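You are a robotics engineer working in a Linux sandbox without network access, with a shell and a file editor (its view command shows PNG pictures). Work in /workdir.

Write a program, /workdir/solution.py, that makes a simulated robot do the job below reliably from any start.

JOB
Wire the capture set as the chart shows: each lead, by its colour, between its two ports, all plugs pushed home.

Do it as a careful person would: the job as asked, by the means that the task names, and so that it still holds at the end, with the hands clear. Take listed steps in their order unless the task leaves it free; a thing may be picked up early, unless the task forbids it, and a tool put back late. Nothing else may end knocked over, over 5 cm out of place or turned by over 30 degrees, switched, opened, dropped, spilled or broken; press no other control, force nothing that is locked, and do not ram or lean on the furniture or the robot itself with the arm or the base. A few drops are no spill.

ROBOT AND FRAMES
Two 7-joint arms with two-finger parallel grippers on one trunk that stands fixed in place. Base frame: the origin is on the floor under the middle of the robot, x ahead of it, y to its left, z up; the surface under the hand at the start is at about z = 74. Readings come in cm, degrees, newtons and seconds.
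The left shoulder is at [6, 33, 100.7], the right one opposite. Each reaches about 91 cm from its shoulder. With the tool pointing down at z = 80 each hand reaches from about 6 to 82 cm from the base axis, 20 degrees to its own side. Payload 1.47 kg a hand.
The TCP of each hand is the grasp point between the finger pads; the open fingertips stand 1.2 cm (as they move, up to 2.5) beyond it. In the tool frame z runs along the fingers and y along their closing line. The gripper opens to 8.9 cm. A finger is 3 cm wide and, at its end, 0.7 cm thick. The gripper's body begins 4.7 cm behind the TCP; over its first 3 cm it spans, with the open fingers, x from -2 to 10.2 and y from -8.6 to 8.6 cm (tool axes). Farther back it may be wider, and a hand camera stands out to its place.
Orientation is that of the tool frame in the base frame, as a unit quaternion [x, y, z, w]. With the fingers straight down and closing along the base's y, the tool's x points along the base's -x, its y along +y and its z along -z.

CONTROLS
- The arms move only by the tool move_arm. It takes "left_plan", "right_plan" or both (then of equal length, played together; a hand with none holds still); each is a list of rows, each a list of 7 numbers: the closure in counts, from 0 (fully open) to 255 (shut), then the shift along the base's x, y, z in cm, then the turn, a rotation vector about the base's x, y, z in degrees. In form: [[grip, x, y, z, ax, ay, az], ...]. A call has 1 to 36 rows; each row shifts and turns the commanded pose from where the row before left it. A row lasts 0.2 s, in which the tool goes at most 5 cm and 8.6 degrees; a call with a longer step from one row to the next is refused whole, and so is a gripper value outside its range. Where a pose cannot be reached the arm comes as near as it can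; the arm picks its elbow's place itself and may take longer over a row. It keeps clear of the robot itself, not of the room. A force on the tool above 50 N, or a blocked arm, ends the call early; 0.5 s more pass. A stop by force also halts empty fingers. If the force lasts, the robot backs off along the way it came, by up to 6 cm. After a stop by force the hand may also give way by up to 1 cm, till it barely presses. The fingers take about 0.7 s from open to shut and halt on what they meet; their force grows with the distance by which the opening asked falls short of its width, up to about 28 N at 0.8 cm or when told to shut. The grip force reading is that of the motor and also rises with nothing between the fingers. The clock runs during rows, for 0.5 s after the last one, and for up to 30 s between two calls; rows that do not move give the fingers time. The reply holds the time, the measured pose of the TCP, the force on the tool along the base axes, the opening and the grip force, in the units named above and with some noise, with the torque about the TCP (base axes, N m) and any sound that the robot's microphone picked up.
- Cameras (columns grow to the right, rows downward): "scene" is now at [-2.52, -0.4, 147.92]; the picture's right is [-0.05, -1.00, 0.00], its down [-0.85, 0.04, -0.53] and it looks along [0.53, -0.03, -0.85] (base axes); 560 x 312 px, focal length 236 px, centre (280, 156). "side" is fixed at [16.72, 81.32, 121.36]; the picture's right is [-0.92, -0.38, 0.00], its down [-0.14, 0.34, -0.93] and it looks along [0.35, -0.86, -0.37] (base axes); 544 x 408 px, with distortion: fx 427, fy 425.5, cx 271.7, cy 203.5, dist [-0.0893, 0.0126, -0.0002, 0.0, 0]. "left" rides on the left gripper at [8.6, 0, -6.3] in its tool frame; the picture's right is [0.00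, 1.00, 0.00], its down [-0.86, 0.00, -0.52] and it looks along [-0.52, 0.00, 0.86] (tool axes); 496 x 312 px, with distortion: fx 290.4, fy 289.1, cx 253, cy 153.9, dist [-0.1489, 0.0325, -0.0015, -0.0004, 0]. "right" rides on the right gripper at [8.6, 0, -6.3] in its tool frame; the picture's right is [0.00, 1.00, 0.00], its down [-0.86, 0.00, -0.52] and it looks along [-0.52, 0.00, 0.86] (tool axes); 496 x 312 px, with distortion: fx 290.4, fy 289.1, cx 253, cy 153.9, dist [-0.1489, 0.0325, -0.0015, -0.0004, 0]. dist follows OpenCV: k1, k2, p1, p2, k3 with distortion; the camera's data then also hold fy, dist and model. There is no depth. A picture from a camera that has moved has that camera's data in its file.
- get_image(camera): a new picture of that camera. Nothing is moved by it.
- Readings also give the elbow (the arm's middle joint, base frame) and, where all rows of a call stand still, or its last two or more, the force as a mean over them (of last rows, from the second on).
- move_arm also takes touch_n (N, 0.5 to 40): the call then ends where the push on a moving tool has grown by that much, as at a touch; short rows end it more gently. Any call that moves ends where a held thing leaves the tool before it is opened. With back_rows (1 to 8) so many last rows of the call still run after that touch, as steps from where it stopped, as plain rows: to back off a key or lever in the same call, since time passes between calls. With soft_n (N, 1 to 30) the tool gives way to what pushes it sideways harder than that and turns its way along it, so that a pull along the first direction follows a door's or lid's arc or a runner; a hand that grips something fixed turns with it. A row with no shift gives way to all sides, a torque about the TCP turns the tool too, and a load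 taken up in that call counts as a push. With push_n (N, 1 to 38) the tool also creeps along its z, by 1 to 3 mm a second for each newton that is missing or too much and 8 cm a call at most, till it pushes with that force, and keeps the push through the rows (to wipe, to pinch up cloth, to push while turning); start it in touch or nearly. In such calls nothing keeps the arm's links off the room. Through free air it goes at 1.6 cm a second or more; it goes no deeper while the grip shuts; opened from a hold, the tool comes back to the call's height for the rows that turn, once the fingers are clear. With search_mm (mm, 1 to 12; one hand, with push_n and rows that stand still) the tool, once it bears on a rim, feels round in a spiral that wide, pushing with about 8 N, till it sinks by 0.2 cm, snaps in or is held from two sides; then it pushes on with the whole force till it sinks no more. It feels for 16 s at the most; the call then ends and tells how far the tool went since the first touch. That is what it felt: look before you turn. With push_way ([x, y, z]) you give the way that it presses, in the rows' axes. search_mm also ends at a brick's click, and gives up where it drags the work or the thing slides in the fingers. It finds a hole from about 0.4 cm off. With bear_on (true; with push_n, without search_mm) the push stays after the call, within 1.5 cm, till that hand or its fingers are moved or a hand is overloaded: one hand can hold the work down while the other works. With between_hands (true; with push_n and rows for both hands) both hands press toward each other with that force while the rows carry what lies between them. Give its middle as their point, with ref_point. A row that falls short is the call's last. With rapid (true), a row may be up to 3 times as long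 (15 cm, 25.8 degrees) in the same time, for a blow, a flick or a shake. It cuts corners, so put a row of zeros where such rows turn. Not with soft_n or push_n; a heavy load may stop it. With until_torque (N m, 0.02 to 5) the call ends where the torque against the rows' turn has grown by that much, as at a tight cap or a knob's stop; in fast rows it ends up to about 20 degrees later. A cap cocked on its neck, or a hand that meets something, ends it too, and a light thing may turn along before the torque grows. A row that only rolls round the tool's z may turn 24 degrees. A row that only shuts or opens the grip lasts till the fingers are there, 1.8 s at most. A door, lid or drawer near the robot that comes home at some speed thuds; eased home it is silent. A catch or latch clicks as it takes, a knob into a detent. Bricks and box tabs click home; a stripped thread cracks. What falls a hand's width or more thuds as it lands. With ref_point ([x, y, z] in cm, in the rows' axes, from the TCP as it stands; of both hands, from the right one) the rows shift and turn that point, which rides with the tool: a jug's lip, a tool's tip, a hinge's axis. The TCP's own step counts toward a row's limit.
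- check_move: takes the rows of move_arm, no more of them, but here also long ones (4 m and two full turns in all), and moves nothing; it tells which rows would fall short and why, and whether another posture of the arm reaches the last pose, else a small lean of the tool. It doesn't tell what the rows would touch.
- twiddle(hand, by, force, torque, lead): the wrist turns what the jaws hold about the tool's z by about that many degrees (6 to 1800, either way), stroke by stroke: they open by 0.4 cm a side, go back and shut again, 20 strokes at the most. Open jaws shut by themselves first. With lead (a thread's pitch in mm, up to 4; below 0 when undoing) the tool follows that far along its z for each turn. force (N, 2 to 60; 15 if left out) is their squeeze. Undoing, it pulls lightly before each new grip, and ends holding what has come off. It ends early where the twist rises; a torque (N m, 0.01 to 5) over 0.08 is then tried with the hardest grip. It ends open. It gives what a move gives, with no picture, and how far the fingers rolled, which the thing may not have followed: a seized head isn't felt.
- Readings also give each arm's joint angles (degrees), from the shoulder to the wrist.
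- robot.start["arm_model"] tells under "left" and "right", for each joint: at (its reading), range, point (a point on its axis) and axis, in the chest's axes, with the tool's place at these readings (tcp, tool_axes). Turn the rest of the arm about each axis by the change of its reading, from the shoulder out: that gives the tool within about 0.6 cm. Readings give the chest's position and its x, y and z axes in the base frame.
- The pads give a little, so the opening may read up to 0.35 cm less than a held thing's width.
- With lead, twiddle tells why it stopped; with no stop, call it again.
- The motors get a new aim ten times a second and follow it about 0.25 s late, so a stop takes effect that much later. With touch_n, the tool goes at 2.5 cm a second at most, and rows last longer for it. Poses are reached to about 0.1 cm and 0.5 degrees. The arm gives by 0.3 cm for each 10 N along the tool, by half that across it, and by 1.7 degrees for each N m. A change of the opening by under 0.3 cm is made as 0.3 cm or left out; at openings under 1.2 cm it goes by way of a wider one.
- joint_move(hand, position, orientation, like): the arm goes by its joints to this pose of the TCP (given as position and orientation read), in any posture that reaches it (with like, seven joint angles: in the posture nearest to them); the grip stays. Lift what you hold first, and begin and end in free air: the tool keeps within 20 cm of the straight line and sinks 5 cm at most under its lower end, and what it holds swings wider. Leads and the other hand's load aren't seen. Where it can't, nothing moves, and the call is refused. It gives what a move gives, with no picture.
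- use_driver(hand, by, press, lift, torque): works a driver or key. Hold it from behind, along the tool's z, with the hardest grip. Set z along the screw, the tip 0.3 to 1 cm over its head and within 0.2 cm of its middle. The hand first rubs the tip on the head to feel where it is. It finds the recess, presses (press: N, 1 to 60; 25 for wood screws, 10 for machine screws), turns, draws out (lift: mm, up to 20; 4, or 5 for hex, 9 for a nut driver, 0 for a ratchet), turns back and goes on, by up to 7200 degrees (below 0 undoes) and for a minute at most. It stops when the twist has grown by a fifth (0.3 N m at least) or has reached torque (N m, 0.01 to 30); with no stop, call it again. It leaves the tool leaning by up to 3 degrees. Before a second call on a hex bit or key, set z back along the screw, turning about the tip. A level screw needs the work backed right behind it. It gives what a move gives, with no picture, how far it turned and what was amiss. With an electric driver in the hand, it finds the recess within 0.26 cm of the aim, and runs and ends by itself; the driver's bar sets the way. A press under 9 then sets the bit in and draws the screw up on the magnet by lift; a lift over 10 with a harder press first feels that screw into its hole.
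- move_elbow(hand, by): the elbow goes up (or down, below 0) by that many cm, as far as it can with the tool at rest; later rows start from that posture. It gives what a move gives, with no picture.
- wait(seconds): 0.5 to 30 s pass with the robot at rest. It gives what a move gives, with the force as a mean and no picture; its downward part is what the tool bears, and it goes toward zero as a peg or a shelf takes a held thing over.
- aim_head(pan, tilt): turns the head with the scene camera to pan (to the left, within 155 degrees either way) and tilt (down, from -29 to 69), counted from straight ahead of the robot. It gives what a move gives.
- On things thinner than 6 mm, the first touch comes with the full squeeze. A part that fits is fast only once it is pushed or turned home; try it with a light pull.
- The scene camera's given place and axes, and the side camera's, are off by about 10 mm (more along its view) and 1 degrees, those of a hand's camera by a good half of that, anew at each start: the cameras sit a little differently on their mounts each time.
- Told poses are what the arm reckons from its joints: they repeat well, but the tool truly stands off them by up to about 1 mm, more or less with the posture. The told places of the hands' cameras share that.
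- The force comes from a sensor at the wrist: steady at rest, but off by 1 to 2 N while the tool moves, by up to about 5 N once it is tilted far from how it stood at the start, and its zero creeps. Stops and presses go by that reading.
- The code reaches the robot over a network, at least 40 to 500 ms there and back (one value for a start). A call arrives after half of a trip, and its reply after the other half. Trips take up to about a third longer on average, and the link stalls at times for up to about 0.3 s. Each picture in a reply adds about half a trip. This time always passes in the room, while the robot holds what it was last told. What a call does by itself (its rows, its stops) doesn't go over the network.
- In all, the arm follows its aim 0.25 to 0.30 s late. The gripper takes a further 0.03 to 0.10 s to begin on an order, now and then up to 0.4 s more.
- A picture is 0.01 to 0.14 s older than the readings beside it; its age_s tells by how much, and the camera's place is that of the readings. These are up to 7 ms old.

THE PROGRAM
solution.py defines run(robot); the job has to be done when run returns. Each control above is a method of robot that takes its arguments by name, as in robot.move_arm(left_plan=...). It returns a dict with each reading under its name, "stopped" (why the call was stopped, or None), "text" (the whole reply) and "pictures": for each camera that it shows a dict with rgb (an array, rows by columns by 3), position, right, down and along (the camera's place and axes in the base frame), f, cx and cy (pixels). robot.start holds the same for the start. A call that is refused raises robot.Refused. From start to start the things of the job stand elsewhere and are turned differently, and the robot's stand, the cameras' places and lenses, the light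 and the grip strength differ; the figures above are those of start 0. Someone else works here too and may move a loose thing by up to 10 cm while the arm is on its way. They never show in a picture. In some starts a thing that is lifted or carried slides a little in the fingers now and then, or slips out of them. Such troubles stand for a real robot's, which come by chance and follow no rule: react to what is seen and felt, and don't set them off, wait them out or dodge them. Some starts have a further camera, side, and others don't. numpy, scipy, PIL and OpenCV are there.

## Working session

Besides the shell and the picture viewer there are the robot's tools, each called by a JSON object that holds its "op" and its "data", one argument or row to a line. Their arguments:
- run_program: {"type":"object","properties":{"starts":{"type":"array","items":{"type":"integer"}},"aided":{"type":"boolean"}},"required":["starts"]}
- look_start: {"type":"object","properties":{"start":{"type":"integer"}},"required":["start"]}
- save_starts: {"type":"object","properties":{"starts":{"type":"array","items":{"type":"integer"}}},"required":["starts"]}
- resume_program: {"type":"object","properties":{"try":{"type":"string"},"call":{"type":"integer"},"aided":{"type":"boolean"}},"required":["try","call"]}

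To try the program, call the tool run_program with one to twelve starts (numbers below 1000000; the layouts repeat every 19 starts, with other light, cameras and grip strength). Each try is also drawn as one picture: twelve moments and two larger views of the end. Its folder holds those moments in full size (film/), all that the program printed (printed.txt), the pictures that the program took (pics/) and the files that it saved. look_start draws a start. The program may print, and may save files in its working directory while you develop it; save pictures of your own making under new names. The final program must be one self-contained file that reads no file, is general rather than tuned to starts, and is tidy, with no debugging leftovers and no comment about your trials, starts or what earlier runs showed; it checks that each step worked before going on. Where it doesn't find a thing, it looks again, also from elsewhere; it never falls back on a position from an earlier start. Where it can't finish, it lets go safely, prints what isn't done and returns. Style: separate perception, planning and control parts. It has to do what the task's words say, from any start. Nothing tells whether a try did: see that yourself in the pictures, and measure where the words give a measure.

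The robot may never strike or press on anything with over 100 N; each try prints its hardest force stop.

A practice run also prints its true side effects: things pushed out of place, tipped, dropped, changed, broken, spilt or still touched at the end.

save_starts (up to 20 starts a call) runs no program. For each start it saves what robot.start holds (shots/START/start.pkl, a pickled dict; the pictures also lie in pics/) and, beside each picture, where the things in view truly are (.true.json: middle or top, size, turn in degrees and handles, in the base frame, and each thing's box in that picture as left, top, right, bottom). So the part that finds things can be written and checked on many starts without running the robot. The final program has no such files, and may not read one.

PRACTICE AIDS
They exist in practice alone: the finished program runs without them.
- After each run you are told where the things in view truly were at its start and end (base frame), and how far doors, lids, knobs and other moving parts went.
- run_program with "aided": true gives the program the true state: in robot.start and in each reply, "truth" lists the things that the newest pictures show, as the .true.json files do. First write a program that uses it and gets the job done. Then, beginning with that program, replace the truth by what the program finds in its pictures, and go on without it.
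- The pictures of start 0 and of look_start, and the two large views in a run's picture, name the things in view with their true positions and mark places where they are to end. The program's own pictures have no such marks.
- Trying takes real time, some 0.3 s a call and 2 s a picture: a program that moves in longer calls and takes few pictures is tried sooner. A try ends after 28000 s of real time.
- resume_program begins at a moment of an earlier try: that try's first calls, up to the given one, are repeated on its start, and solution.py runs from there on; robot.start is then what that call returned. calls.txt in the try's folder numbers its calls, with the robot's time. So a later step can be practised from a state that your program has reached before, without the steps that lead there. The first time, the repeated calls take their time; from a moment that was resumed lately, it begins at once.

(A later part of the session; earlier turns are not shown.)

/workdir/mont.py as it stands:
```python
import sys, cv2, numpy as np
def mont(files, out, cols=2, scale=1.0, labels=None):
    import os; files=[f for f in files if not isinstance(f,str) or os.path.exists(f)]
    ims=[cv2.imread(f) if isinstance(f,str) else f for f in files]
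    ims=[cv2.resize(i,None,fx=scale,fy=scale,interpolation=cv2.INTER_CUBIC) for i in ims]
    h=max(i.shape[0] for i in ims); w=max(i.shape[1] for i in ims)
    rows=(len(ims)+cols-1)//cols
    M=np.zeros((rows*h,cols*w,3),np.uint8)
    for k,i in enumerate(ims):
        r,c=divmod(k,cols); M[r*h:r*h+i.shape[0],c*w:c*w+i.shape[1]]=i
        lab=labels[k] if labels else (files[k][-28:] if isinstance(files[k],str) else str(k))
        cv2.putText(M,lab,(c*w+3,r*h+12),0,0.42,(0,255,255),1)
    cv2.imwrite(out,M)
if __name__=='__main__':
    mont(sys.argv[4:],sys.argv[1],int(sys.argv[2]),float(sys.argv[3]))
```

```bash
cd /workdir && cat src/a_head.py src/f_arm.py
```

```text
"""Wire the capture set as its chart shows.

The robot finds the ports and reads the chart, lays the leads out so that none is in another's
way, and then takes each plug to its port and pushes it home. Units: cm, degrees, newtons.
"""
import collections
import contextlib
import functools
import heapq
import itertools
from dataclasses import dataclass, replace

import cv2
import numpy as np
from scipy import ndimage
from scipy.optimize import least_squares
from scipy.sparse import csr_matrix
from scipy.sparse.csgraph import dijkstra
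from scipy.spatial import ConvexHull, cKDTree
from scipy.spatial.transform import Rotation

# ======================================================================================
# What is known of the kit and of the robot
# ======================================================================================


@dataclass(frozen=True)
class Kind:
    """A sort of plug: the size of its moulded body, the length of its metal tip, its port's shape."""
    length: float
    width: float
    height: float
    tip: float
    round_port: bool


KINDS = {
    "orange": Kind(3.0, 1.7, 1.1, 0.9, False),
    "blue": Kind(3.0, 2.1, 1.2, 0.9, False),
    "yellow": Kind(3.0, 2.1, 1.2, 0.9, False),
    "green": Kind(3.0, 1.2, 1.2, 1.4, True),
}
BOOT_LENGTH = 0.9
CABLE_RADIUS = 0.18
CABLE_LEVEL = 0.3
CABLE_LENGTH = 34.5
CABLE_STEP = 0.25
NOMINAL_TABLE = 74.0
BENCH_DEPTH = 32.5
TALLEST = 14.0

SIDES = {"left": 1, "right": -1}
SHOULDER = np.array([6.0, 33.0, 100.7])
WRIST_BEHIND_TCP = 24.7
WRIST_REACH = (25.0, 69.5)
NEAREST_X = 19.3
FULLY_OPEN = 8.87
FINGER_HALF_WIDTH = 1.55
FINGER_THICKNESS = 0.7
FINGERTIP = 2.53
HAND_CORNERS = np.array([(0, 4.5, 2), (0, -4.5, 2), (0, 8.6, -4.7), (0, -8.6, -4.7), (10.2, 0, -4.7)])
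UP = np.array([0.0, 0.0, 1.0])
CAMERA_ORIGIN = np.array([8.63, 0.0, -6.35])
CAMERA_AXES = np.array([[0.0, 1.0, 0.0], [-0.8558, 0.0, -0.5173], [-0.5173, 0.0, 0.8558]])


def heading(yaw):
    """The level unit vector at this angle from the base's x."""
    return np.array([np.cos(np.radians(yaw)), np.sin(np.radians(yaw)), 0.0])


def bearing(vector):
    return float(np.degrees(np.arctan2(vector[1], vector[0])))


def wrap(angle):
    return (angle + 180) % 360 - 180


def unit(vectors):
    return vectors / np.maximum(np.linalg.norm(vectors, axis=-1, keepdims=True), 1e-9)


def placed(points, origin, yaw):
    """Points given in a thing's own axes, for the thing at this origin and heading."""
    return origin + np.asarray(points, float) @ np.array([heading(yaw), heading(yaw + 90), UP])


def patch(xs, ys, step=0.2):
    """Points that fill a level rectangle."""
    x, y = np.meshgrid(*(np.linspace(low, high, int(round((high - low) / step)) + 1) for low, high in (xs, ys)))
    return np.c_[x.ravel(), y.ravel(), np.zeros(x.size)]


def evenly_spaced(points, step):
    along = np.r_[0, np.cumsum(np.linalg.norm(np.diff(points, axis=0), axis=1))]
    return np.stack([np.interp(np.arange(0, along[-1] + 1e-6, step), along, column) for column in points.T], 1)


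def tool_rotation(yaw, pitch=0.0):
    """Fingers down and closing along y, then leaned forward by pitch and turned by yaw."""
    return Rotation.from_euler("yz", [-pitch, yaw], degrees=True) * Rotation.from_quat([0, 1, 0, 0])


def tool_yaw(rotation):
    return bearing(rotation.apply([-1, 0, 0]))


# ======================================================================================
# Control: the arms
# ======================================================================================

MOST_PUSH = 20.0


class Setback(Exception):
    """A step did not work; the job may go on after a fresh look."""


class Arm:
    """One arm with its gripper and its camera."""

    def __init__(self, robot, side):
        self.robot, self.side, self.reading = robot, side, robot.start
        self.kinematics = Kinematics(side, robot.start)
        self.closure = 0.0
        self.parked = self.heard_snap = False
        self.idle_force = np.zeros(3)
        self.mount_error = self.bench_chroma = None

    @property
    def position(self):
        return np.array(self.reading[f"{self.side}_position"])

    @property
    def rotation(self):
        return Rotation.from_quat(self.reading[f"{self.side}_orientation"])

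    @property
    def pose(self):
        return self.position, self.rotation

    @property
    def posture(self):
        return np.array(self.reading[f"{self.side}_joint angles"], float)

    @property
    def gap(self):
        return self.reading[f"{self.side}_finger_gap"]

    @property
    def force(self):
        force = self.reading.get(f"{self.side}_mean force", self.reading[f"{self.side}_contact_force"])
        return force - self.idle_force

    def row(self, shift=(0, 0, 0), swing=(0, 0, 0)):
        return [self.closure, *map(float, shift), *map(float, swing)]

    def still(self, count):
        return [self.row()] * count

    def rows(self, poses, step):
        """Rows that lead through the poses in straight lines."""
        rows = []
        for start, end in itertools.pairwise([self.pose, *poses]):
            count, shift, swing = glide_steps(start, end, step, 8)
            rows += [self.row(shift, swing)] * count
        return rows

    def play(self, rows, **options):
        """Plays rows; returns why they were stopped, if they were."""
        self.parked = False
        for first in range(0, len(rows), 36):
            self.reading = self.robot.move_arm(**{f"{self.side}_plan": rows[first:first + 36]}, **options)
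            self.heard_snap |= "snap" in str(self.reading.get("heard"))
            if self.reading["stopped"]:
                return self.reading["stopped"]
        return None

    def glide(self, *poses, step=3.0, rest=0, within=0.8, **options):
        """Goes through poses in free air, and has to end within that distance of the last."""
        stopped = self.play(self.rows(poses, step) + self.still(rest), **options)
        if not stopped and np.linalg.norm(self.position - poses[-1][0]) > within / 3:
            stopped = self.play(self.rows(poses[-1:], step) + self.still(rest), **options)
        if stopped or np.linalg.norm(self.position - poses[-1][0]) > within:
            raise Setback(f"the {self.side} hand did not get where it was sent: {stopped or 'out of reach'}")

    def descend(self, pose):
        """Glides down among the things on the bench, ready to stop at a touch."""
        self.glide(pose, step=0.5, touch_n=5)

    def shift(self, by, step=3.0):
        """Goes by that much in free air, or as far as it can."""
        stopped = self.play(self.rows([(self.position + by, self.rotation)], step))
        if stopped:
            raise Setback(f"the {self.side} hand was stopped: {stopped}")

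    def feel_to(self, pose, step=0.2, force=3.0):
        """Goes slowly to a pose; tells whether it touched something on the way."""
        return bool(self.play(self.rows([pose], step), touch_n=force))

    def grip(self, gap):
        closure = float(np.interp(gap, [0, 1.56, 2.63, 3.67, 5.38, FULLY_OPEN], [255, 210, 180, 150, 100, 0]))
        if closure != self.closure:
            self.closure = closure
            self.play(self.still(2))

    @contextlib.contextmanager
    def holding(self, origin, way_back):
        """While this lasts, a setback puts what is still held back at its origin, by way of these poses."""
        try:
            yield
        except Setback:
            self.play(self.still(4))
            if self.gap > 0.1:
                up = np.r_[self.position[:2], max(self.position[2], way_back[0][0][2])], self.rotation
                if not self.play(self.rows([up, *way_back], 1.5)):
                    self.feel_to(origin, step=0.3)
            raise

    def prepare_push(self):
        """Takes the force at rest as zero and begins to listen for a snap."""
        self.play(self.still(3))
        self.idle_force = self.idle_force + self.force
        self.heard_snap = False

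    def push(self, farthest, rim=-np.inf):
        """Pushes the held plug along x in small steps, giving way to the sides, until it snaps, bears the
        most force, is at the farthest x, or is held up before the rim's x. Then it eases off."""
        aim = self.position
        for _ in range(16):
            shift = np.r_[np.clip(0.08 * (MOST_PUSH + 2 + self.force[0]), 0.1, 0.35), 0.05 * self.force[1:]]
            stopped = self.play([self.row(shift)] + self.still(2))
            aim, x, push = aim + shift, self.position[0], -self.force[0]
            DEBUG.append(('   step', self.position - [farthest - 0.6, 0, 0], self.force.round(), self.heard_snap))
            if stopped or self.heard_snap or x > farthest or push > (MOST_PUSH if x > rim else MOST_PUSH / 2):
                break
        self.play(([] if stopped else [self.row(self.position - aim)]) + self.still(2))
        DEBUG.append(('   eased', self.force.round()))

    def feel_for_hole(self):
        self.play(self.still(3), push_n=9, push_way=[1, 0, 0], search_mm=5)
        DEBUG.append(('search', self.position, self.force, self.reading.get(f'the {self.side} tool went since the first touch'), (self.reading['stopped'] or '')[28:90]))

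    def is_near(self, pose, posture):
        """Whether a short glide brings the arm to a pose, and about into a posture."""
        postures = np.array([self.posture, posture])
        own, wished = self.kinematics.follow(self.kinematics.follow(postures, pose), pose)
        return not self.parked and np.linalg.norm(self.position - pose[0]) < 8 and np.abs(own - wished).max() < 7

    def travel(self, pose, posture):
        """Goes by the joints to a pose high above the bench; tells whether there was a way."""
        try:
            self.reading = self.robot.joint_move(hand=self.side, position=pose[0].tolist(),
                                                 orientation=pose[1].as_quat().tolist(), like=posture.tolist())
        except self.robot.Refused:
            return False
        self.parked = False
        if self.reading["stopped"]:
            raise Setback(f"the {self.side} arm was stopped: {self.reading['stopped']}")
        return True

    def picture(self):
        return self.robot.get_image(camera=self.side)["pictures"][self.side]

    def pictures_open_and_shut(self):
        pictures = {}
        for gap in (0, FULLY_OPEN) if self.closure > 127 else (FULLY_OPEN, 0):
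            self.grip(gap)
            pictures[gap] = self.picture()
        return pictures[FULLY_OPEN], pictures[0]

    def view(self, picture=None):
        return View(picture or self.picture(), self.mount_error, self.bench_chroma)


class Hands:
    """The two arms: one works at a time, while the other waits high up at its own side."""

    def __init__(self, robot, bench):
        self.arms = [Arm(robot, side) for side in SIDES]
        self.bench = bench

    def pass_over(self, arm, pose, posture=None):
        """Takes an arm by its joints to above a pose; tells whether there was a way. The hand dips where
        the posture changes much, so both ends of the way are raised until it stays clear."""
        start, kinematics = arm.pose, arm.kinematics
        if posture is None:
            posture = kinematics.course([pose])[0]
        for extra in (0, 5, 10, 15):
            rise = above(self.bench, start, extra)[0] - arm.position
            if rise[2] > 1:
                arm.shift(rise)
            end = above(self.bench, pose, extra)
            posture = kinematics.follow(posture[None], end)[0]
            if kinematics.lowest(arm.posture, posture) > self.bench.height + TALLEST:
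                break
        DEBUG.extend([('extra', extra, kinematics.lowest(arm.posture, posture) - self.bench.height)] * (extra > 0))
        return arm.travel(end, posture)

    def travel(self, arm, pose, posture=None):
        """Takes an arm to above a pose, if need be by way of a place over the middle of the bench."""
        if not self.pass_over(arm, pose, posture):
            between = np.array([40, 12 * SIDES[arm.side], self.bench.height + 36]), tool_rotation(45 * SIDES[arm.side])
            if not (self.pass_over(arm, between) and self.pass_over(arm, pose, posture)):
                raise Setback(f"the {arm.side} arm found no way")

    def park(self, arm):
        if not arm.parked:
            self.travel(arm, (np.array([27.0, 42 * SIDES[arm.side], 136]), tool_rotation(70 * SIDES[arm.side])))
            arm.parked = True

    def ways(self, courses):
        """The ways to go through one of these courses of poses, the easiest first: each an arm, the
        course's number and the posture to begin in."""
        found = []
        for arm, (number, poses) in itertools.product(self.arms, enumerate(courses)):
            posture, effort = arm.kinematics.course([above(self.bench, poses[0]), *poses])
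            if effort < 100:
                found.append((effort + 15 * arm.parked, arm, number, posture))
        return [way[1:] for way in sorted(found, key=lambda way: way[0])]

    def bring(self, arm, pose, posture, gap=None):
        """Brings an arm to a pose from above, with the other one out of its way and the fingers at a gap."""
        for other in self.arms:
            if other is not arm:
                self.park(other)
        if arm.mount_error is None:
            self.calibrate(arm)
        if gap:
            arm.grip(gap)
        if not arm.is_near(pose, posture):
            self.travel(arm, pose, posture)
        if np.linalg.norm(arm.position - pose[0]) > 0.3 or (pose[1] * arm.rotation.inv()).magnitude() > 0.03:
            arm.glide(pose, rest=1)

    def go(self, *poses, gap=None):
        """Brings the arm that does it most easily to one of these poses, and returns that arm."""
        for arm, number, posture in self.ways([[pose] for pose in poses]):
            with contextlib.suppress(Setback):
                self.bring(arm, poses[number], posture, gap)
                return arm
        raise Setback("no arm gets to that place")

    def calibrate(self, arm):
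        """Learns how an arm's camera sits and what colour the bench has in it, with the fingers seen
        against the bench."""
        for x, y in ((36, 0), (33, 8), (39, -8), (31, -14)):
            pose = np.array([x, y, self.bench.height + 34]), tool_rotation(0, -40)
            self.travel(arm, pose)
            pictures = arm.pictures_open_and_shut()
            error = find_mount_error(*pictures)
            if error is not None:
                arm.mount_error = error - told_mount_error(pictures[0], arm.pose)
                DEBUG.append(('mount', arm.side, error, arm.mount_error[2]))
                arm.bench_chroma = bench_colour(past_the_fingers(*pictures), pose[0] - UP * 34)
                return
        raise Setback(f"the {arm.side} camera does not show its fingers clearly")

    def let_go(self):
        """Whatever went wrong: opens the fingers if they hold something, and gets clear."""
        for arm in self.arms:
            if not arm.parked:
                arm.play(arm.still(1))
                if arm.closure == 255:
                    arm.grip(arm.gap + 1.0)
                arm.play(arm.rows([above(self.bench, arm.pose)], 2))
```

```bash
cd /workdir && cat src/g_job.py
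```

```text
# ======================================================================================
# Control: looking
# ======================================================================================

HOVER = 8.0


class Scene:
    """What is known of the bench, and the looks that find it out."""

    def __init__(self, robot):
        self.bench = Bench(NOMINAL_TABLE)
        self.hands = Hands(robot, self.bench)
        self.face = None
        self.row = []
        self.felt_offsets, self.correction = [np.zeros(3)], np.zeros(3)
        self.ports = {}
        self.leads = {}
        self.crossings = {}

    @property
    def unwired(self):
        return [colour for colour, ports in self.ports.items() if not all(port.filled for port in ports)]

    @property
    def clutter(self):
        return self.bench.clutter(self.leads.values()) & (self.bench.cells[..., 0] > self.face - 30)

    def look_down(self, x, y, height=42.0):
        """Maps the bench from above a point."""
        place = np.array([x, y, self.bench.height + height])
        arm = self.hands.go(camera_pose(place, 0, 3), camera_pose(place, 180, -3))
        self.bench.update(arm.view(past_the_fingers(*arm.pictures_open_and_shut())), place, 0.85 * height)

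    def feel_bench(self):
        """Takes the bench's height from a touch at a bare spot."""
        room = self.bench.distance_to(self.bench.bare < 0.5)
        spots = placed(patch((-22, -14), (-12, 12), 1), [self.face, 0, self.bench.height], 0)
        spot = spots[self.bench.read(room, spots).argmax()]
        arm = self.hands.go(*((spot + UP * (FINGERTIP + 3), tool_rotation(yaw)) for yaw in (0, 180)), gap=1.5)
        arm.grip(0)
        if not arm.feel_to((spot + UP * (FINGERTIP - 3), arm.rotation)):
            raise Setback("the bench was not felt")
        self.bench.set_height(arm.position[2] - FINGERTIP)

    def look_ahead(self, back, y, height, pitch):
        pose = np.array([self.face - back, y, self.bench.height + height]), tool_rotation(0, pitch)
        return self.hands.go(pose, gap=FULLY_OPEN)

    def learn_wiring(self, middle):
        """Reads the chart and finds the ports that it speaks of, looking about a y."""
        for back, aside in ((13, 2), (10, 0), (14, 8), (12, -5), (18, 2)):
            chart = read_chart(self.look_ahead(back, middle + aside, 31, 58).picture())
            if chart:
                break
        else:
            raise Setback("the chart could not be read")
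        for back, stands in ((8, (26, 14, 2, -10, -22)), (9, (-36, -26, -16, -6, 4, 14, 24, 34))):
            views = [self.look_ahead(back, middle + aside, 15, 32).view() for aside in stands]
            face = find_face(views, self.bench.height, self.face + np.arange(-3, 2, 0.25))
            row = find_ports(views, face, self.bench.height, 2 * len(chart))
            if row and all(row[k].is_round == KINDS[colour].round_port for colour in chart for k in chart[colour]):
                self.face, self.row, self.bench.front = face, row, face - BENCH_DEPTH
                self.ports = {colour: [row[k] for k in chart[colour]] for colour in chart}
                return
        raise Setback("the ports were not found")

    def get_bearings(self):
        """Finds the bench, the chart and the ports."""
        for arm in self.hands.arms:
            self.hands.park(arm)
        self.look_down(40, 0, 46)
        self.face = self.bench.back_edge()
        leads = filter(None, (find_lead(self.bench, colour) for colour in KINDS))
        middle = np.mean([plug.centre[1] for lead in leads for plug in lead.plugs] or [0])
        self.feel_bench()
        self.learn_wiring(middle)
        self.look_down(self.face - 19, self.row[-1].place[1] - 12)
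        self.look_down(self.face - 19, self.row[0].place[1] - 8)

    def correct_ports(self, offset):
        """Takes in by how much a port was felt to be off its place, and shifts all ports to suit, as far
        as that is more than a plug's play."""
        self.felt_offsets.append(self.correction + offset)
        typical = np.median(self.felt_offsets, axis=0)
        shift = typical - np.clip(typical, -0.06, 0.06) - self.correction
        self.correction = self.correction + shift
        DEBUG.append(('felt', offset, self.correction))
        for port in self.row:
            port.place, port.leeway = port.place + shift, port.leeway + shift[0]

    def survey(self, y):
        """Finds every lead that is not wired yet, looking first above a y, then from elsewhere."""
        middle = np.mean([port.place[1] for port in self.row]) - 5
        first = np.clip(y, middle - 22, middle + 8)
        for back, y, height in ((19, first, 42), (19, middle - 22, 42), (19, middle + 14, 42), (15, first, 32),
                                (27, first, 40), (24, middle, 36), (14, middle + 14, 32), (14, middle - 10, 32)):
            with contextlib.suppress(Setback):
                self.look_down(self.face - back, y, height)
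            found = {colour: find_lead(self.bench, colour) for colour in self.unwired}
            self.leads = {colour: lead for colour, lead in found.items() if lead}
            if len(self.leads) == len(found):
                break
        for colour in found.keys() - self.leads.keys():
            loose = not any(port.filled for port in self.ports[colour])
            if loose and (lead := find_lead(self.bench, colour, heaped=True)):
                self.leads[colour] = lead
        for colour, lead in self.leads.items():
            for port in self.ports[colour]:
                if min(np.linalg.norm((plug.centre - port.place)[:2]) for plug in lead.plugs) > 4:
                    port.set_filled(False)

    def look_at_crossing(self, first, second):
        """The colours of the upper and the lower of two leads that meet; both ways round if they are woven."""
        points = meeting_points(first, second)
        place = (points.min(0) + points.max(0)) / 2 + UP * 25
        view = self.hands.go(camera_pose(place, 0, 0), camera_pose(place, 180, 0), gap=FULLY_OPEN).view()
        return {(upper.colour, lower.colour) for upper, lower in ((first, second), (second, first))
                if lies_under(view, lower, upper)}

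    def covers(self):
        """The colours of the upper and the lower lead wherever two loose ones cross."""
        for pair in itertools.combinations(sorted(self.leads), 2):
            first, second = (self.leads[colour] for colour in pair)
            if not len(meeting_points(first, second)):
                self.crossings.pop(pair, None)
            elif pair not in self.crossings:
                with contextlib.suppress(Setback):
                    self.crossings[pair] = self.look_at_crossing(first, second)
                    DEBUG.append(('cross', pair, self.crossings[pair]))
        return set().union(*self.crossings.values())

    def forget(self, lead):
        """Drops what is known of how a lead lies."""
        self.bench.forget(lead)
        self.crossings = {pair: order for pair, order in self.crossings.items() if lead.colour not in pair}


# ======================================================================================
# Control: moving a lead
# ======================================================================================


def take_cable(arm, pinch):
    """Feels down to the bench on both sides of a cable and shuts the fingers on it."""
    arm.descend(pinch.pose(2.5))
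    arm.feel_to(pinch.pose(-0.5))
    DEBUG.append(('down', arm.position - pinch.pose(0)[0]))
    arm.shift(UP * 0.08)
    arm.grip(0)
    DEBUG.append(('gap', arm.gap))
    if not 0.1 < arm.gap < 0.5:
        raise Setback("the fingers did not get the cable alone")


def move_lead(scene, lead, move, way):
    """Looks at a lead's cable from near by, takes it, and brings the lead to lie as the move has it."""
    arm = way.arm
    for _ in range(3):
        seen_from = way.pinch
        scene.hands.bring(arm, seen_from.pose(HOVER), way.posture, FULLY_OPEN)
        view = arm.view()
        scene.bench.update(view, seen_from.point, 5.5)
        lead = followed(view, lead, seen_from.point)
        if not lead:
            raise Setback("the lead is not where it was seen")
        scene.leads[lead.colour] = lead
        way = choose_way(scene.bench, scene.clutter, lead, move, [arm], favoured=seen_from)
        if not way:
            raise Setback("the fingers find no room at the cable")
        if way.pinch.is_near(seen_from):
            break
    else:
        raise Setback("there is no steady place to take the cable")
    DEBUG.append(('pinch', arm.side, way.pinch.point, way.pinch.yaw, way.pinch.gap, way.pinch.off_middle, float(way.pinch.cost)))
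    scene.hands.bring(arm, way.pinch.pose(HOVER), way.posture, way.pinch.gap)
    take_cable(arm, way.pinch)
    scene.forget(lead)
    peel, over, lay = way.course
    with arm.holding(arm.pose, move.way_back(lead, way.pinch)):
        arm.glide(*peel, step=2, within=4)
        arm.glide(*over, step=2, rest=4, within=4)
    arm.glide(*lay[:-1], step=1.5, within=2)
    arm.feel_to(lay[-1], step=0.4, force=6)
    arm.grip(2.2)
    arm.shift(UP * 3, step=1.5)


# ======================================================================================
# Control: plugging in
# ======================================================================================

OVERTRAVEL = 0.6
INSERTION_TILTS = (0.5, -3, 4, -6.5, 7.5)


def take_plug(arm, plug, pose):
    """Comes down on a plug and shuts the fingers on it. Returns by how much the grasp is higher than
    meant, as it is where a finger comes to rest on a cable."""
    arm.descend(raised(pose, 2))
    if arm.feel_to(pose, step=0.25, force=4):
        arm.shift(UP * 0.06)
    high = arm.position[2] - pose[0][2]
    if high > 0.5:
        raise Setback("the fingers met something beside the plug")
    arm.grip(0)
    DEBUG.append(('gap', arm.gap, high))
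    if abs(arm.gap - plug.kind.width) > 0.22:
        raise Setback("the fingers did not get the plug squarely")
    return high


def release_plug(arm, plug, home):
    """Lets go of a plug in its port and goes to where the camera sees it well."""
    arm.grip(plug.kind.width + 0.8)
    arm.glide(raised((arm.position, home[1]), 3, back=0.5), raised(home, HOVER, back=1), step=1.5, rest=1)


def hover_over_port(scene, colour, port):
    return scene.hands.go(raised(home_grasp(colour, port), HOVER, back=1), gap=KINDS[colour].width + 0.8)


def unplug(scene, colour, port):
    """Draws a plug out of its port and puts it down on the bench."""
    plug, home = seated_plug(colour, port), home_grasp(colour, port)
    spot = plug_grasp(free_spot(scene.bench, colour, port))
    arm = hover_over_port(scene, colour, port)
    out = standing_out(arm.view(), colour, port)
    if out is not None:
        take_plug(arm, plug, raised(home, 0, back=out))
        arm.glide(raised(home, 0, back=3), step=0.5)
        arm.glide(raised(home, 2, back=5), raised(spot, 3), step=2)
        arm.feel_to(spot)
        arm.grip(plug.kind.width + 0.8)
        arm.shift(UP * 3, step=1.5)
    port.set_filled(False)


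def see_home(scene, arm, colour, port, pushed):
    """Looks at a port from above and pushes its plug on until it is home; tells whether it had to.
    Right after a push, a plug is home if it has snapped in and is seen close to the port's face."""
    plug, home = seated_plug(colour, port), home_grasp(colour, port)
    for pushes in range(4):
        out = standing_out(arm.view(), colour, port)
        if out is None:
            port.set_filled(False)
            raise Setback(f"the {colour} plug is not in its port")
        if (pushed or pushes) and (port.snapped and out < 0.35 or pushes > 1 and out < 0.2):
            port.leeway = max(out + 0.1, 0.2)
        if out < port.leeway:
            return pushes > 0
        if pushes < 3:
            take_plug(arm, plug, raised(home, 0, back=out))
            arm.prepare_push()
            arm.push(home[0][0] + OVERTRAVEL)
            port.snapped |= arm.heard_snap
            release_plug(arm, plug, home)
    unplug(scene, colour, port)
    raise Setback(f"the {colour} plug does not go home")


def insert(arm, kind, port, home):
    """Pushes the plug that is held before a port into it until it snaps in, and returns by how much that
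    was off the place aimed at. A plug that is held up at the rim feels round for the hole; one that jams
    inside is drawn back and tried again with its tip raised or lowered."""
    for tilt in INSERTION_TILTS:
        pose = tilted(home, port.place, tilt)
        arm.feel_to(raised(pose, 0, back=kind.tip + 0.4), step=0.3, force=6)
        farthest, rim = pose[0][0] + OVERTRAVEL, pose[0][0] - kind.tip + 0.1
        DEBUG.append(('tilt', tilt, pose[0]))
        arm.prepare_push()
        arm.push(farthest, rim)
        if not arm.heard_snap and arm.position[0] < rim + 0.15:
            arm.feel_for_hole()
            arm.push(farthest)
        if arm.heard_snap:
            return arm.position - pose[0]
        arm.shift([-kind.tip - 1, 0, 0], step=0.5)
    raise Setback("the plug does not go into its port")


def approach_plug(scene, colour, plug, home):
    """Brings the hand that can take a plug home over it, looking at it from the side on the way;
    returns the arm and the plug as it truly lies."""
    pose = plug_grasp(plug)
    between = [(pose[0] + (home[0] - pose[0]) * share + UP * 6, tool_rotation(wrap(plug.yaw) * (1 - share), PLUG_PITCH))
               for share in (0.33, 0.67)]
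    from_clutter = scene.bench.distance_to(scene.clutter)
    looks = {aside: raised((pose[0] + aside * heading(plug.yaw + 90), pose[1]), HOVER + 2)
             for aside in (13, -13, 9, -9, 0)}
    room = {aside: scene.bench.read(from_clutter, look[0][None])[0] for aside, look in looks.items()}
    for aside in sorted(looks, key=lambda aside: -abs(aside) - 0.1 * room[aside]):
        ways = scene.hands.ways([[looks[aside], pose, *between, home]]) if room[aside] > 6.5 or not aside else []
        if ways:
            break
    else:
        raise Setback(f"no hand reaches both the {colour} plug and its port")
    arm, _, posture = ways[0]
    scene.hands.bring(arm, looks[aside], posture, plug.kind.width + PLUG_PLAY)
    from_the_side = arm.view()
    arm.glide(raised(pose, HOVER), rest=1)
    from_above = arm.view()
    fitted, amiss = fit_plug(from_above, colour, plug)
    pitch = find_pitch([from_above, from_the_side], colour, fitted) if aside else 0.0
    DEBUG.append(('stereo', aside, pitch))
    if pitch:
        fitted, amiss = fit_plug(from_above, colour, replace(fitted, pitch=pitch).resting_on(scene.bench.height))
    DEBUG.append(('fit', arm.side, fitted.centre, fitted.yaw, amiss, fitted.centre - plug.centre))
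    if amiss > 0.3:
        raise Setback(f"the {colour} plug is not where it was seen")
    if is_under_cable(from_above, colour, fitted):
        scene.bench.shun(plug.centre)
        raise Setback(f"another lead lies on the {colour} plug")
    return arm, fitted


def plug_in(scene, lead, plug, port):
    """Takes a loose plug to its port and pushes it home. The plug is drawn back before it is lifted, as
    its tip may lie under a cable, and it is put down again if it is felt to be caught."""
    home = home_grasp(lead.colour, port)
    arm, plug = approach_plug(scene, lead.colour, plug, home)
    held_home = raised(home, take_plug(arm, plug, plug_grasp(plug)))
    scene.forget(lead)
    taken = arm.pose
    drawn_back = arm.position - heading(plug.yaw) * (plug.kind.tip + 0.9), arm.rotation
    with arm.holding(taken, [raised(taken, 0.5)]):
        arm.glide(raised(drawn_back, 0.5), step=0.4, within=3, touch_n=6)
        arm.glide(raised(drawn_back, 4), step=0.5, within=3, touch_n=6)
    with arm.holding(taken, [raised(taken, 7), raised(taken, 2)]):
        arm.glide(raised(drawn_back, 7), raised(held_home, 5, back=plug.kind.tip + 2.9), step=2)
        arm.glide(raised(held_home, 0, back=plug.kind.tip + 1.4), step=1.5)
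        scene.correct_ports(insert(arm, plug.kind, port, held_home))
    port.set_filled(True, snapped=True)
    release_plug(arm, plug, home_grasp(lead.colour, port))
    see_home(scene, arm, lead.colour, port, pushed=True)


def inspect(scene):
    """Looks at every port; tells whether all plugs were found home without another push."""
    colours = {port: colour for colour, ports in scene.ports.items() for port in ports}
    return not any([see_home(scene, hover_over_port(scene, colours[port], port), colours[port], port, pushed=False)
                    for port in scene.row])


# ======================================================================================
# Control: the job
# ======================================================================================

MOST_STEPS = 70
MOST_SETBACKS_IN_A_ROW = 12


class Job:
    """Looks, plans one step, does it, and looks again, until every plug is home."""

    def __init__(self, robot):
        self.scene = Scene(robot)
        self.moves, self.failures = collections.Counter(), collections.Counter()
        self.last_moves = {}
        self.deed, self.changed_y = (None, "look"), 0.0
        self.done = False

    def surcharges(self):
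        """What makes deeds dearer: that they have failed, or that a lead has been moved often."""
        dearer = collections.Counter({deed: count ** 2 for deed, count in self.failures.items()})
        dearer.update({(colour, "move"): 0.5 * (count - 1) for colour, count in self.moves.items()})
        return dearer

    def plan(self):
        """The lead to go on with, where it is to go and, for a move, the way to make it: the first step
        of the cheapest order that the arms can carry out. A lead's last move is not repeated, as it would
        end the same way."""
        scene = self.scene
        bench, clutter, arms = scene.bench, scene.clutter, scene.hands.arms
        order = Order(bench, scene.leads, scene.ports, scene.row, clutter, scene.covers(), self.surcharges())
        for colour, move in self.last_moves.items():
            order.bar((colour, HERE), move, within=1)
        while True:
            run = order.best()
            ways = {(lie, move): choose_way(bench, clutter, order.shape(lie), move, arms, scene.leads if k else ())
                    for k, (lie, move) in enumerate(run) if move != WIRED and not isinstance(lie[1], Site)}
            if all(ways.values()):
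                return order.shape(run[0][0]), run[0][1], ways.get(run[0])
            for step in ways:
                if not ways[step]:
                    DEBUG.append(('barred', _show((step[0][0], step[1]))))
                    order.bar(*step, within=5)

    def wire(self, lead, plug, port):
        self.deed, self.changed_y = (lead.colour, "wire"), lead.middle[1]
        self.last_moves.pop(lead.colour, None)
        plug_in(self.scene, lead, plug, port)

    def move(self, lead, move, way):
        self.deed, self.changed_y = (lead.colour, type(move)), lead.middle[1]
        try:
            move_lead(self.scene, lead, move, way)
        except Setback:
            self.scene.bench.shun(way.pinch.point)
            raise
        self.changed_y = move.outcome(lead).area[:, 1].mean()
        self.moves[lead.colour] += 1
        self.last_moves[lead.colour] = move
        for deed in ("wire", Site, Tug):
            del self.failures[lead.colour, deed]

    def finish(self, colour, filled, empty):
        """Wires the second plug of a lead; where that can't be done, takes the first one out again."""
        lead = self.scene.leads.get(colour)
        if lead and self.failures[colour, "wire"] < 3:
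            self.wire(lead, max(lead.plugs, key=lambda plug: np.linalg.norm(plug.centre - filled.place)), empty)
        else:
            self.deed, self.changed_y = (colour, "unplug"), filled.place[1]
            unplug(self.scene, colour, filled)

    def work_on_leads(self):
        """Finishes a lead that is half wired, or else does the first step of the cheapest order."""
        scene = self.scene
        scene.survey(self.changed_y)
        for colour in scene.unwired:
            empty, other = sorted(scene.ports[colour], key=lambda port: port.filled)
            if other.filled:
                self.finish(colour, other, empty)
                return
        if not scene.leads:
            raise Setback("no loose lead is to be seen")
        lead, move, way = self.plan()
        if move == WIRED:
            self.wire(lead, *first_move(lead, scene.ports[lead.colour])[1:])
        else:
            self.move(lead, move, way)

    def step(self):
        self.deed = None, "look"
        if not self.scene.ports:
            self.scene.get_bearings()
            self.changed_y = np.mean([port.place[1] for port in self.scene.row])
        elif self.scene.unwired:
            self.work_on_leads()
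        else:
            self.done = inspect(self.scene)
        del self.failures[self.deed]
        self.scene.bench.shunned[:] = False

    def work(self):
        setbacks = 0
        for _ in range(MOST_STEPS):
            try:
                self.step()
                setbacks = 0
            except Exception as trouble:  # a refused call or a senseless picture is a setback like any other
                print(f"Setback: {trouble}.")
                setbacks += 1
                self.failures[self.deed] += 1
                self.scene.crossings.clear()
                self.scene.hands.let_go()
            if self.done or setbacks >= MOST_SETBACKS_IN_A_ROW:
                return

    def leave(self):
        """Takes both hands clear and tells how the job stands."""
        for arm in self.scene.hands.arms:
            with contextlib.suppress(Setback):
                self.scene.hands.park(arm)
        unwired = self.scene.unwired if self.scene.ports else list(KINDS)
        if self.done:
            print("Done: all plugs were seen home in their ports.")
        elif unwired:
            print(f"Not done: these leads are not wired: {', '.join(unwired)}.")
        else:
            print("Not done: not every plug was seen to be home.")


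def run(robot):
    job = Job(robot)
    job.work()
    job.leave()
```

```bash
cd /workdir && cat runs/040_start2063/notes.txt | cut -c1-200 | sed -n '120,400p' | grep -vE "   step|eased"; cat /tmp/m.py; cat /tmp/el.py
```

```text
 366  637.7 stereo -13 -2.54
 366  637.7 fit right [49.49  5.13 74.55] -4.02 0.00 [ 0.09 -0.47  0.07]
 369  644.6 gap 1.68 -0.04
 374  653.2 tilt 0.50 [57.88 13.34 79.32]
 381  661.6 HEARD snap
 382  662.8 felt [-0.16  0.    0.02] [-0.03  0.    0.  ]
 385  666.2 seat 0.15 -0.00 -0.01 0.01
 391  675.4 survey o:[[49, -4, -30], [60, 15, 0]] y:[[40, -54, -96], [33, -54, -96]] g:[[40, -15, 120], [46, -27, 84]]
 391  675.4 == PLUG orange [49.4 -3.6] -30 -> 2.4
 397  685.7 stereo -13 0.00
 397  685.7 fit right [49.52 -3.68 74.48] -27.48 0.01 [ 0.12 -0.08  0.  ]
 400  692.7 gap 1.68 -0.04
 405  701.1 tilt 0.50 [57.85  2.44 79.33]
 412  709.5 HEARD snap
 413  710.7 felt [-0.09  0.01  0.02] [-0.04  0.    0.  ]
 416  714.1 seat -0.01 -0.03 0.32 0.04
 422  723.5 survey y:[[40, -54, -96], [33, -54, -96]] g:[[46, -27, 84], [40, -15, 120]]
 422  723.5 3.60 28 g@32,-16,0 G y@32,-12,0 Y
 422  723.5 == MOVE g@32,-16,0
 425  730.0 pinch right [ 32.19 -23.89  74.23] 281.71 2.20 0.00 -0.31
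 429  739.5 down [ 0.08 -0.02  0.07]
 431  741.5 gap 0.36
 443  767.0 survey y:[[40, -54, -96], [33, -54, -96]] g:[[45, -19, 90], [41, -8, 114]]
 443  767.0 4.11 27 g@32,-24,0 G y@32,-12,0 Y
 443  767.0 == MOVE g@32,-24,0
 446  771.9 pinch right [ 32.1  -15.63  74.23] 97.74 2.20 0.00 -0.36
 449  780.3 down [0.03 0.05 0.08]
 451  782.5 gap 0.36
 463  807.2 survey y:[[40, -54, -96], [33, -54, -96]] g:[[45, -28, 90], [42, -17, 114]]
 463  807.2 4.60 30 g@32,-16,0 G y@32,-12,0 Y
 463  807.2 == MOVE g@32,-16,0
 466  813.0 pinch right [ 32.05 -24.1   74.23] 276.87 2.20 0.25 -0.22
 469  821.2 down [0.08 0.08 0.1 ]
 471  823.2 gap 0.32
 483  848.4 survey y:[[40, -54, -96], [33, -54, -96]] g:[[42, -9, 108], [45, -19, 90]]
 483  848.4 4.16 20 G y@32,-12,0 Y
 483  848.4 == PLUG green [41.8 -9.2] 108 -> -10.2
 490  862.4 stereo 13 0.00
 490  862.4 fit left [41.76 -9.27 74.53] 107.04 0.01 [-0.04 -0.07  0.  ]
 493  869.6 gap 1.20 0.01
 498  880.2 tilt 0.50 [ 57.83 -10.16  79.33]
 506  889.9 HEARD snap
 507  891.0 felt [-0.06  0.06 -0.03] [-0.05  0.    0.  ]
 510  894.5 seat 0.04 -0.08 0.52 0.05
 516  903.9 survey y:[[40, -54, -96], [33, -54, -96]] g:[[60, -10, 0], [46, -18, -18]]
 516  903.9 == PLUG green [ 46. -18.] -18 -> -29.6
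 523  916.9 stereo 13 0.00
 523  916.9 fit right [ 46.09 -18.04  74.53] -20.86 0.00 [ 0.09 -0.04  0.  ]
 526  924.3 gap 1.20 -0.06
 531  933.8 tilt 0.50 [ 57.83 -29.56  79.26]
 539  943.4 HEARD snap
 540  944.6 felt [-0.02 -0.05  0.  ] [-0.04  0.    0.  ]
 543  948.0 seat 0.09 -0.01 0.15 0.01
 549  957.8 survey y:[[40, -54, -96], [33, -54, -96]]
 549  957.8 7.08 26 y@32,-10,0 Y
 549  957.8 == MOVE y@32,-10,0
 552  962.3 pinch right [ 36.92 -36.42  74.23] 9.00 2.20 0.25 -0.14
 558  974.7 down [ 0.01 -0.07  0.11]
 560  976.7 gap 0.32
 572 1004.1 survey y:[[50, -6, -6], [49, -16, -6]]
 572 1004.1 4.94 26 Y
 572 1004.1 == PLUG yellow [49.6 -5.6] -6 -> -6.0
 578 1014.5 stereo -13 0.00
 578 1014.5 fit right [49.58 -5.73 74.53] -6.27 0.01 [-0.02 -0.13  0.  ]
 581 1021.9 gap 2.12 -0.05
 586 1030.1 tilt 0.50 [57.84 -5.96 79.27]
 592 1037.3 HEARD snap
 593 1038.5 felt [-0.08  0.02 -0.02] [-0.05  0.    0.  ]
 596 1042.0 seat 0.08 -0.02 -0.13 0.02
 602 1051.6 survey y:[[49, -18, -30], [60, -6, 0]]
 602 1051.6 == PLUG yellow [ 48.7 -17.9] -30 -> -19.4
 608 1061.5 stereo -13 -3.28
 608 1061.5 fit right [ 48.66 -17.95  74.61] -30.55 0.00 [-0.04 -0.05  0.08]
 611 1068.7 gap 2.08 -0.01
 616 1077.0 tilt 0.50 [ 57.83 -19.36  79.3 ]
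 623 1085.4 HEARD snap
 624 1086.6 felt [ 0.04 -0.01 -0.02] [-0.04  0.    0.  ]
 627 1090.0 seat 0.07 0.01 -0.58 0.01
 627 1090.0 == INSPECT
 632 1095.5 seat 0.13 0.01 -0.04 0.01
 637 1100.5 seat -0.03 -0.04 -0.09 0.00
 642 1105.2 seat 0.05 -0.02 0.34 0.03
 647 1109.6 seat 0.03 -0.05 0.13 0.00
 649 1111.1 seat 0.05 -0.03 0.02 0.01
 654 1115.9 seat 0.01 -0.02 0.40 0.01
 659 1120.7 seat 0.14 0.01 -0.78 0.01
 662 1124.3 extra 5 14.51
 665 1133.0 seat 0.11 -0.03 0.26 0.00
 667 1140.7 !! Done: all plugs were seen home in their ports.
import sys,glob,cv2; sys.path.insert(0,'/workdir')
from mont import mont
import pickle,numpy as np
# usage: run:call ... (picture at or before the call; survey pairs are merged)
ims=[];labs=[]
for a in sys.argv[2:]:
    r,n=a.split(':'); n=int(n)
    if '_' not in r: r=sorted(glob.glob(f'/workdir/runs/*_start{r}'))[-1].split('/')[-1]
    fs=[f for f in sorted(glob.glob(f'/workdir/runs/{r}/p[0-9]*.jpg')) if int(f[-8:-4])<=n]
    im=cv2.imread(fs[-1])
    if len(fs)>1 and int(fs[-1][-8:-4])-int(fs[-2][-8:-4])==2:
        b=cv2.imread(fs[-2])
        if np.median(np.abs(im.astype(int)-b))<5: im=np.where((cv2.blur(im.max(2),(3,3))>cv2.blur(b.max(2),(3,3)))[...,None],im,b)
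    ims.append(np.ascontiguousarray(im[::-1,::-1])); labs.append(r+':'+fs[-1][-8:-4])
mont(ims,'/workdir/v/a.png',int(sys.argv[1]),1.0,labs)
exec(open('/workdir/exp/env.py').read())
np.set_printoptions(precision=1,suppress=True,linewidth=200)
run=sys.argv[1]; st,calls=load(f'/workdir/runs/{run}/record.pkl')
for a,b in zip(sys.argv[2::2],sys.argv[3::2]):
  print()
  for n in range(int(a),int(b)+1):
    name,k,r=calls[n-1]
    if name not in('move_arm','joint_move') or isinstance(r,str): continue
    s=k.get('hand') or ('left' if 'left_plan' in k else 'right')
    R=Rotation.from_quat(r[s+'_orientation']); yaw=bearing(-R.apply([1,0,0]))
    print(n,name[0],s[0],len(k.get(s+'_plan',[])),np.array(r[s+'_position']),round(yaw),'elb',np.array(r[s+'_elbow']),np.array(r[s+'_joint angles']).round().astype(int),np.array(r[s+'_contact_force']).round(),(r['stopped'] or '')[:40])
```

```bash
cd /workdir && ls runs/040_start2063/p02[2-9]*.jpg; python3 /tmp/el.py 040_start2063 222 292 | cut -c1-220
```

```text
runs/040_start2063/p0221.jpg
runs/040_start2063/p0223.jpg
runs/040_start2063/p0237.jpg
runs/040_start2063/p0239.jpg
runs/040_start2063/p0243.jpg
runs/040_start2063/p0245.jpg
runs/040_start2063/p0253.jpg
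runs/040_start2063/p0255.jpg
runs/040_start2063/p0259.jpg
runs/040_start2063/p0261.jpg
runs/040_start2063/p0269.jpg
runs/040_start2063/p0271.jpg
runs/040_start2063/p0276.jpg
runs/040_start2063/p0292.jpg
runs/040_start2063/p0294.jpg
runs/040_start2063/p0297.jpg

222 m l 6 [ 55.7 -16.   84.8] 108 elb [ 26.7  12.4 106.3] [ 43  69   8  28 -10  88 -25] [-0. -0. -0.] 
224 m l 13 [ 55.7 -15.9  78.6] 106 elb [ 27.   12.8 106.9] [ 42  68   8  40 -10  77 -26] [-1. -0. -0.] 
225 m l 8 [ 55.6 -15.8  76.7] 106 elb [ 27.1  12.9 106.7] [ 42  68   8  42 -11  74 -25] [-0.  0. -0.] 
226 m l 2 [ 55.6 -15.8  76.8] 106 elb [ 27.1  13.  107.1] [ 42  68   8  44 -11  73 -25] [1. 0. 2.] 
227 m l 6 [ 55.7 -16.4  76.8] 106 elb [ 27.1  12.5 105.2] [ 43  71   8  37 -10  77 -26] [-2.  1.  1.] stopped in row 4 (left hand): the force 
228 m l 4 [ 55.7 -16.5  76.9] 106 elb [ 27.1  12.4 105.2] [ 43  71   8  37 -10  77 -26] [-2.  1.  0.] 
229 m l 2 [ 55.6 -15.8  77.3] 106 elb [ 27.1  13.  107.2] [ 42  67   8  43 -11  74 -26] [-0.  0. -0.] 
230 m l 2 [ 55.6 -15.8  76.9] 106 elb [ 27.2  13.2 107.4] [ 42  67   9  45 -10  73 -26] [-0.  0. -0.] 
231 m l 1 [ 55.6 -15.8  76.9] 106 elb [ 27.2  13.2 107.4] [ 42  67   9  45 -10  73 -26] [-0.  0. -0.] 
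232 m l 2 [ 55.6 -15.8  76.9] 106 elb [ 27.2  13.2 107.4] [ 42  67   9  45 -10  73 -26] [-0. -0.  0.] 
233 m l 9 [ 55.4 -15.6  89.4] 106 elb [ 26.6  12.3 106.6] [ 44  68   8  22  -9  94 -28] [-0.  0.  0.] 
234 m l 2 [ 55.3 -15.5  90.2] 106 elb [ 26.4  12.6 107.9] [ 44  66   4  25  -6  93 -28] [-1.  0. -1.] 
235 j l 0 [ 37.5 -17.9 105.9] -180 elb [  9.2  21.9 128.1] [ 79  13 -12  94 -32  63  80] [0. 0. 0.] 
236 m l 2 [ 37.5 -17.9 105.9] -180 elb [  9.2  21.9 128.1] [ 79  13 -12  94 -32  63  80] [0. 0. 0.] 
238 m l 2 [ 37.5 -17.9 105.9] -180 elb [  9.2  21.9 128.1] [ 79  13 -12  94 -32  63  80] [0. 0. 0.] 
240 m l 2 [ 37.5 -17.9 105.9] -180 elb [  9.2  21.9 128.1] [ 79  13 -12  94 -32  63  80] [0. 0. 0.] 
241 j l 0 [ 43.3 -19.8  92.9] 108 elb [ 20.8  14.1 118.2] [ 50  44  10  60  -8  82 -13] [-0.  0.  0.] 
242 m l 4 [ 43.2 -19.8  86.7] 108 elb [ 21.3  13.8 117.6] [ 49  45  10  67  -8  73 -13] [-0.  0. -0.] 
244 m l 6 [ 55.7 -15.8  84.8] 108 elb [ 26.7  12.6 107.2] [ 43  67   7  31  -9  86 -25] [-0.  0.  0.] 
246 m l 13 [ 55.8 -16.   79.7] 107 elb [ 26.9  12.9 107.5] [ 42  67   8  41 -10  77 -25] [-2.  2.  2.] stopped in row 13 (left hand): the force
247 m l 1 [ 55.7 -16.   79.6] 107 elb [ 26.9  12.9 107.4] [ 43  67   7  40  -9  77 -25] [-1.  1.  2.] 
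248 m l 7 [ 55.5 -15.7  88. ] 107 elb [ 26.5  12.4 107.1] [ 44  68   5  25  -8  92 -26] [-0.  0. -0.] 
249 m l 2 [ 55.3 -15.5  89.2] 107 elb [ 26.5  12.2 106.6] [ 44  68   5  22  -7  94 -27] [ 0. -0. -0.] 
250 m l 4 [ 54.  -15.5  93.5] 107 elb [ 25.7  12.6 109.8] [ 46  62   2  26  -4  96 -27] [-0. -0.  0.] 
251 j l 0 [ 37.5 -17.4 105.8] 180 elb [  9.2  22.3 128.3] [ 79  12 -12  96 -33  63  80] [0. 0. 0.] 
252 m l 2 [ 37.6 -17.4 105.8] 180 elb [  9.2  22.3 128.3] [ 79  12 -12  96 -33  63  80] [1. 0. 0.] 
254 m l 2 [ 37.6 -17.4 105.8] 180 elb [  9.2  22.3 128.3] [ 79  12 -12  96 -33  63  80] [1. 0. 0.] 
256 m l 2 [ 37.6 -17.4 105.8] 180 elb [  9.2  22.3 128.3] [ 79  12 -12  96 -33  63  80] [0. 0. 0.] 
257 j l 0 [ 43.2 -20.   92.9] 108 elb [ 20.8  13.9 118.1] [ 50  44   9  59  -8  82 -14] [-0.  0.  0.] 
258 m l 4 [ 43.3 -19.9  86.8] 108 elb [ 21.3  13.7 117.4] [ 50  46   9  66  -8  74 -13] [ 0.  0. -0.] 
260 m l 6 [ 55.6 -15.9  84.6] 108 elb [ 26.6  12.8 108. ] [ 43  66   7  34  -9  85 -24] [-0.  0. -0.] 
262 m l 12 [ 55.7 -15.9  79.4] 106 elb [ 26.9  12.8 107.1] [ 43  68   7  40  -9  78 -26] [ 0. -0.  0.] stopped in row 12 (left hand): the force
263 m l 1 [ 55.7 -15.9  79.4] 106 elb [ 26.9  12.8 107.1] [ 43  68   7  39  -9  78 -26] [0. 0. 0.] 
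264 m l 7 [ 55.5 -15.8  87.1] 106 elb [ 26.6  12.2 106.2] [ 44  69   7  24  -9  92 -27] [ 0. -0. -0.] 
265 m l 2 [ 55.4 -15.6  88. ] 106 elb [ 26.6  12.  105.3] [ 44  71   6  19  -8  94 -27] [0. 0. 0.] 
266 m l 4 [ 54.6 -15.6  91.4] 106 elb [ 26.1  12.5 108.7] [ 45  64   4  26  -6  94 -27] [-0. -0.  0.] 
267 j l 0 [ 37.6 -17.5 105.9] -180 elb [  9.2  22.4 128.3] [ 78  12 -11  96 -33  63  80] [0. 0. 0.] 
268 m l 2 [ 37.6 -17.5 105.9] -180 elb [  9.2  22.4 128.3] [ 78  12 -11  96 -33  63  80] [1. 0. 0.] 
270 m l 2 [ 37.6 -17.5 105.9] -180 elb [  9.2  22.4 128.3] [ 78  12 -11  96 -33  63  80] [1. 0. 0.] 
272 j l 0 [ 26.9  42.  136.1] 70 elb [  3.   33.8 130.3] [  -4  -16  -11   58   -4  137 -128] [ 0.  0. -0.] 
273 m r 2 [ 27. -42. 136.] -70 elb [  3.1 -33.9 130.3] [  -3  -16  -12   58   -4  137 -127] [-0.  0.  0.] 
274 j r 0 [ 56.9 -29.6  93. ] 0 elb [ 14.5 -20.2 126.2] [ 76  28 -81 115  33  59 160] [-0.  0.  0.] 
275 m r 3 [ 56.9 -29.6  87.3] 0 elb [ 16.3 -18.9 124.8] [ 70  32 -73 119  39  52 157] [-0.  0.  1.] 
277 m r 13 [ 57.8 -29.6  81.3] 0 elb [ 19.5 -17.9 122.5] [ 62  37 -62 118  47  47 152] [-0.  0.  1.] 
278 m r 8 [ 57.8 -29.6  79.4] 0 elb [ 20.3 -17.5 121.7] [ 60  39 -59 119  49  45 151] [-0.  0.  0.] 
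279 m r 2 [ 57.8 -29.5  79.3] 0 elb [ 20.2 -17.4 121.7] [ 60  39 -60 119  49  45 152] [-1.  1.  0.] 
280 m r 6 [ 54.9 -29.6  79.4] 0 elb [ 18.3 -18.  123.3] [ 65  35 -62 126  49  41 150] [-0.  0.  0.] 
281 m r 8 [ 42.3 -29.6  79.7] 0 elb [  8.5 -21.  127.8] [104  23 -92 152  44  32 154] [-0.  0.  0.] 
282 m r 15 [ 42.4 -29.5  76.8] 0 elb [ 11.4 -21.3 127.6] [ 89  21 -75 151  48  26 151] [-0. -0.  0.] stopped in row 15 (right hand): the forc
283 m r 2 [ 42.4 -29.5  76.8] 0 elb [ 11.4 -21.3 127.6] [ 89  21 -75 151  48  26 151] [-0.  0.  0.] 
284 m r 2 [ 42.3 -29.5  79.8] 0 elb [  8.4 -21.1 127.9] [104  22 -93 152  44  32 154] [0. 0. 0.] 
285 m r 5 [ 42.3 -29.6  92.9] 0 elb [  0.5 -16.8 125.1] [ 124   40 -124  144   38   62  155] [-0.  0.  0.] 
286 m r 2 [ 39.9 -29.5  97.9] 0 elb [ -2.6 -15.8 123.4] [ 128   47 -133  142   35   72  155] [-0. -0.  0.] 
287 m r 2 [ 37.3 -29.5 102.9] 0 elb [ -4.7 -15.2 122.1] [ 130   52 -141  138   32   82  155] [-0.  0.  0.] 
288 m r 2 [ 34.8 -29.5 107.9] 0 elb [ -5.9 -15.2 121.4] [ 131   54 -147  133   28   91  155] [-0. -0.  0.] 
289 j r 0 [ 37.6 -29.6 108. ] -180 elb [-16.1 -39.6 119.5] [ 16 -61  -4 156 -14  52  18] [0. 0. 0.] 
290 m r 2 [ 37.5 -29.6 105.8] 180 elb [-16.4 -39.6 119.2] [ 15 -62  -5 159 -14  50  18] [1. 0. 0.] 
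291 m r 2 [ 37.5 -29.6 105.8] 180 elb [-16.4 -39.6 119.2] [ 15 -62  -5 159 -14  50  18] [1. 0. 0.] 
```

```bash
cd /workdir && python3 /tmp/m.py 2 040_start2063:212 040_start2063:221 040_start2063:223 040_start2063:245 && python3 /tmp/el.py 040_start2063 213 223 | cut -c1-220
```

```text
213 j r 0 [ 27. -42. 136.] -70 elb [  3.  -33.9 130.3] [  -3  -16  -12   58   -4  137 -127] [-0. -0.  0.] 
214 j l 0 [ 35.9  -0.  107.8] 0 elb [ 18.2  23.8 126.3] [  39   21   -7   75   26  118 -142] [-1. -0. -0.] 
216 m l 2 [ 36.    0.  107.9] 0 elb [ 18.2  23.8 126.3] [  39   21   -7   75   26  118 -142] [-1. -0. -0.] 
218 m l 2 [ 36.    0.  107.9] 0 elb [ 18.2  23.8 126.3] [  39   21   -7   75   26  118 -142] [-1.  0. -0.] 
219 j l 0 [ 43.3 -20.   93. ] 108 elb [ 21.   13.9 117.9] [ 50  45  11  58  -9  83 -13] [-1.  0.  0.] 
220 m l 4 [ 43.2 -19.8  86.6] 108 elb [ 21.5  14.  117.6] [ 49  45  11  67  -9  73 -12] [-0.  0.  0.] 
222 m l 6 [ 55.7 -16.   84.8] 108 elb [ 26.7  12.4 106.3] [ 43  69   8  28 -10  88 -25] [-0. -0. -0.] 
```

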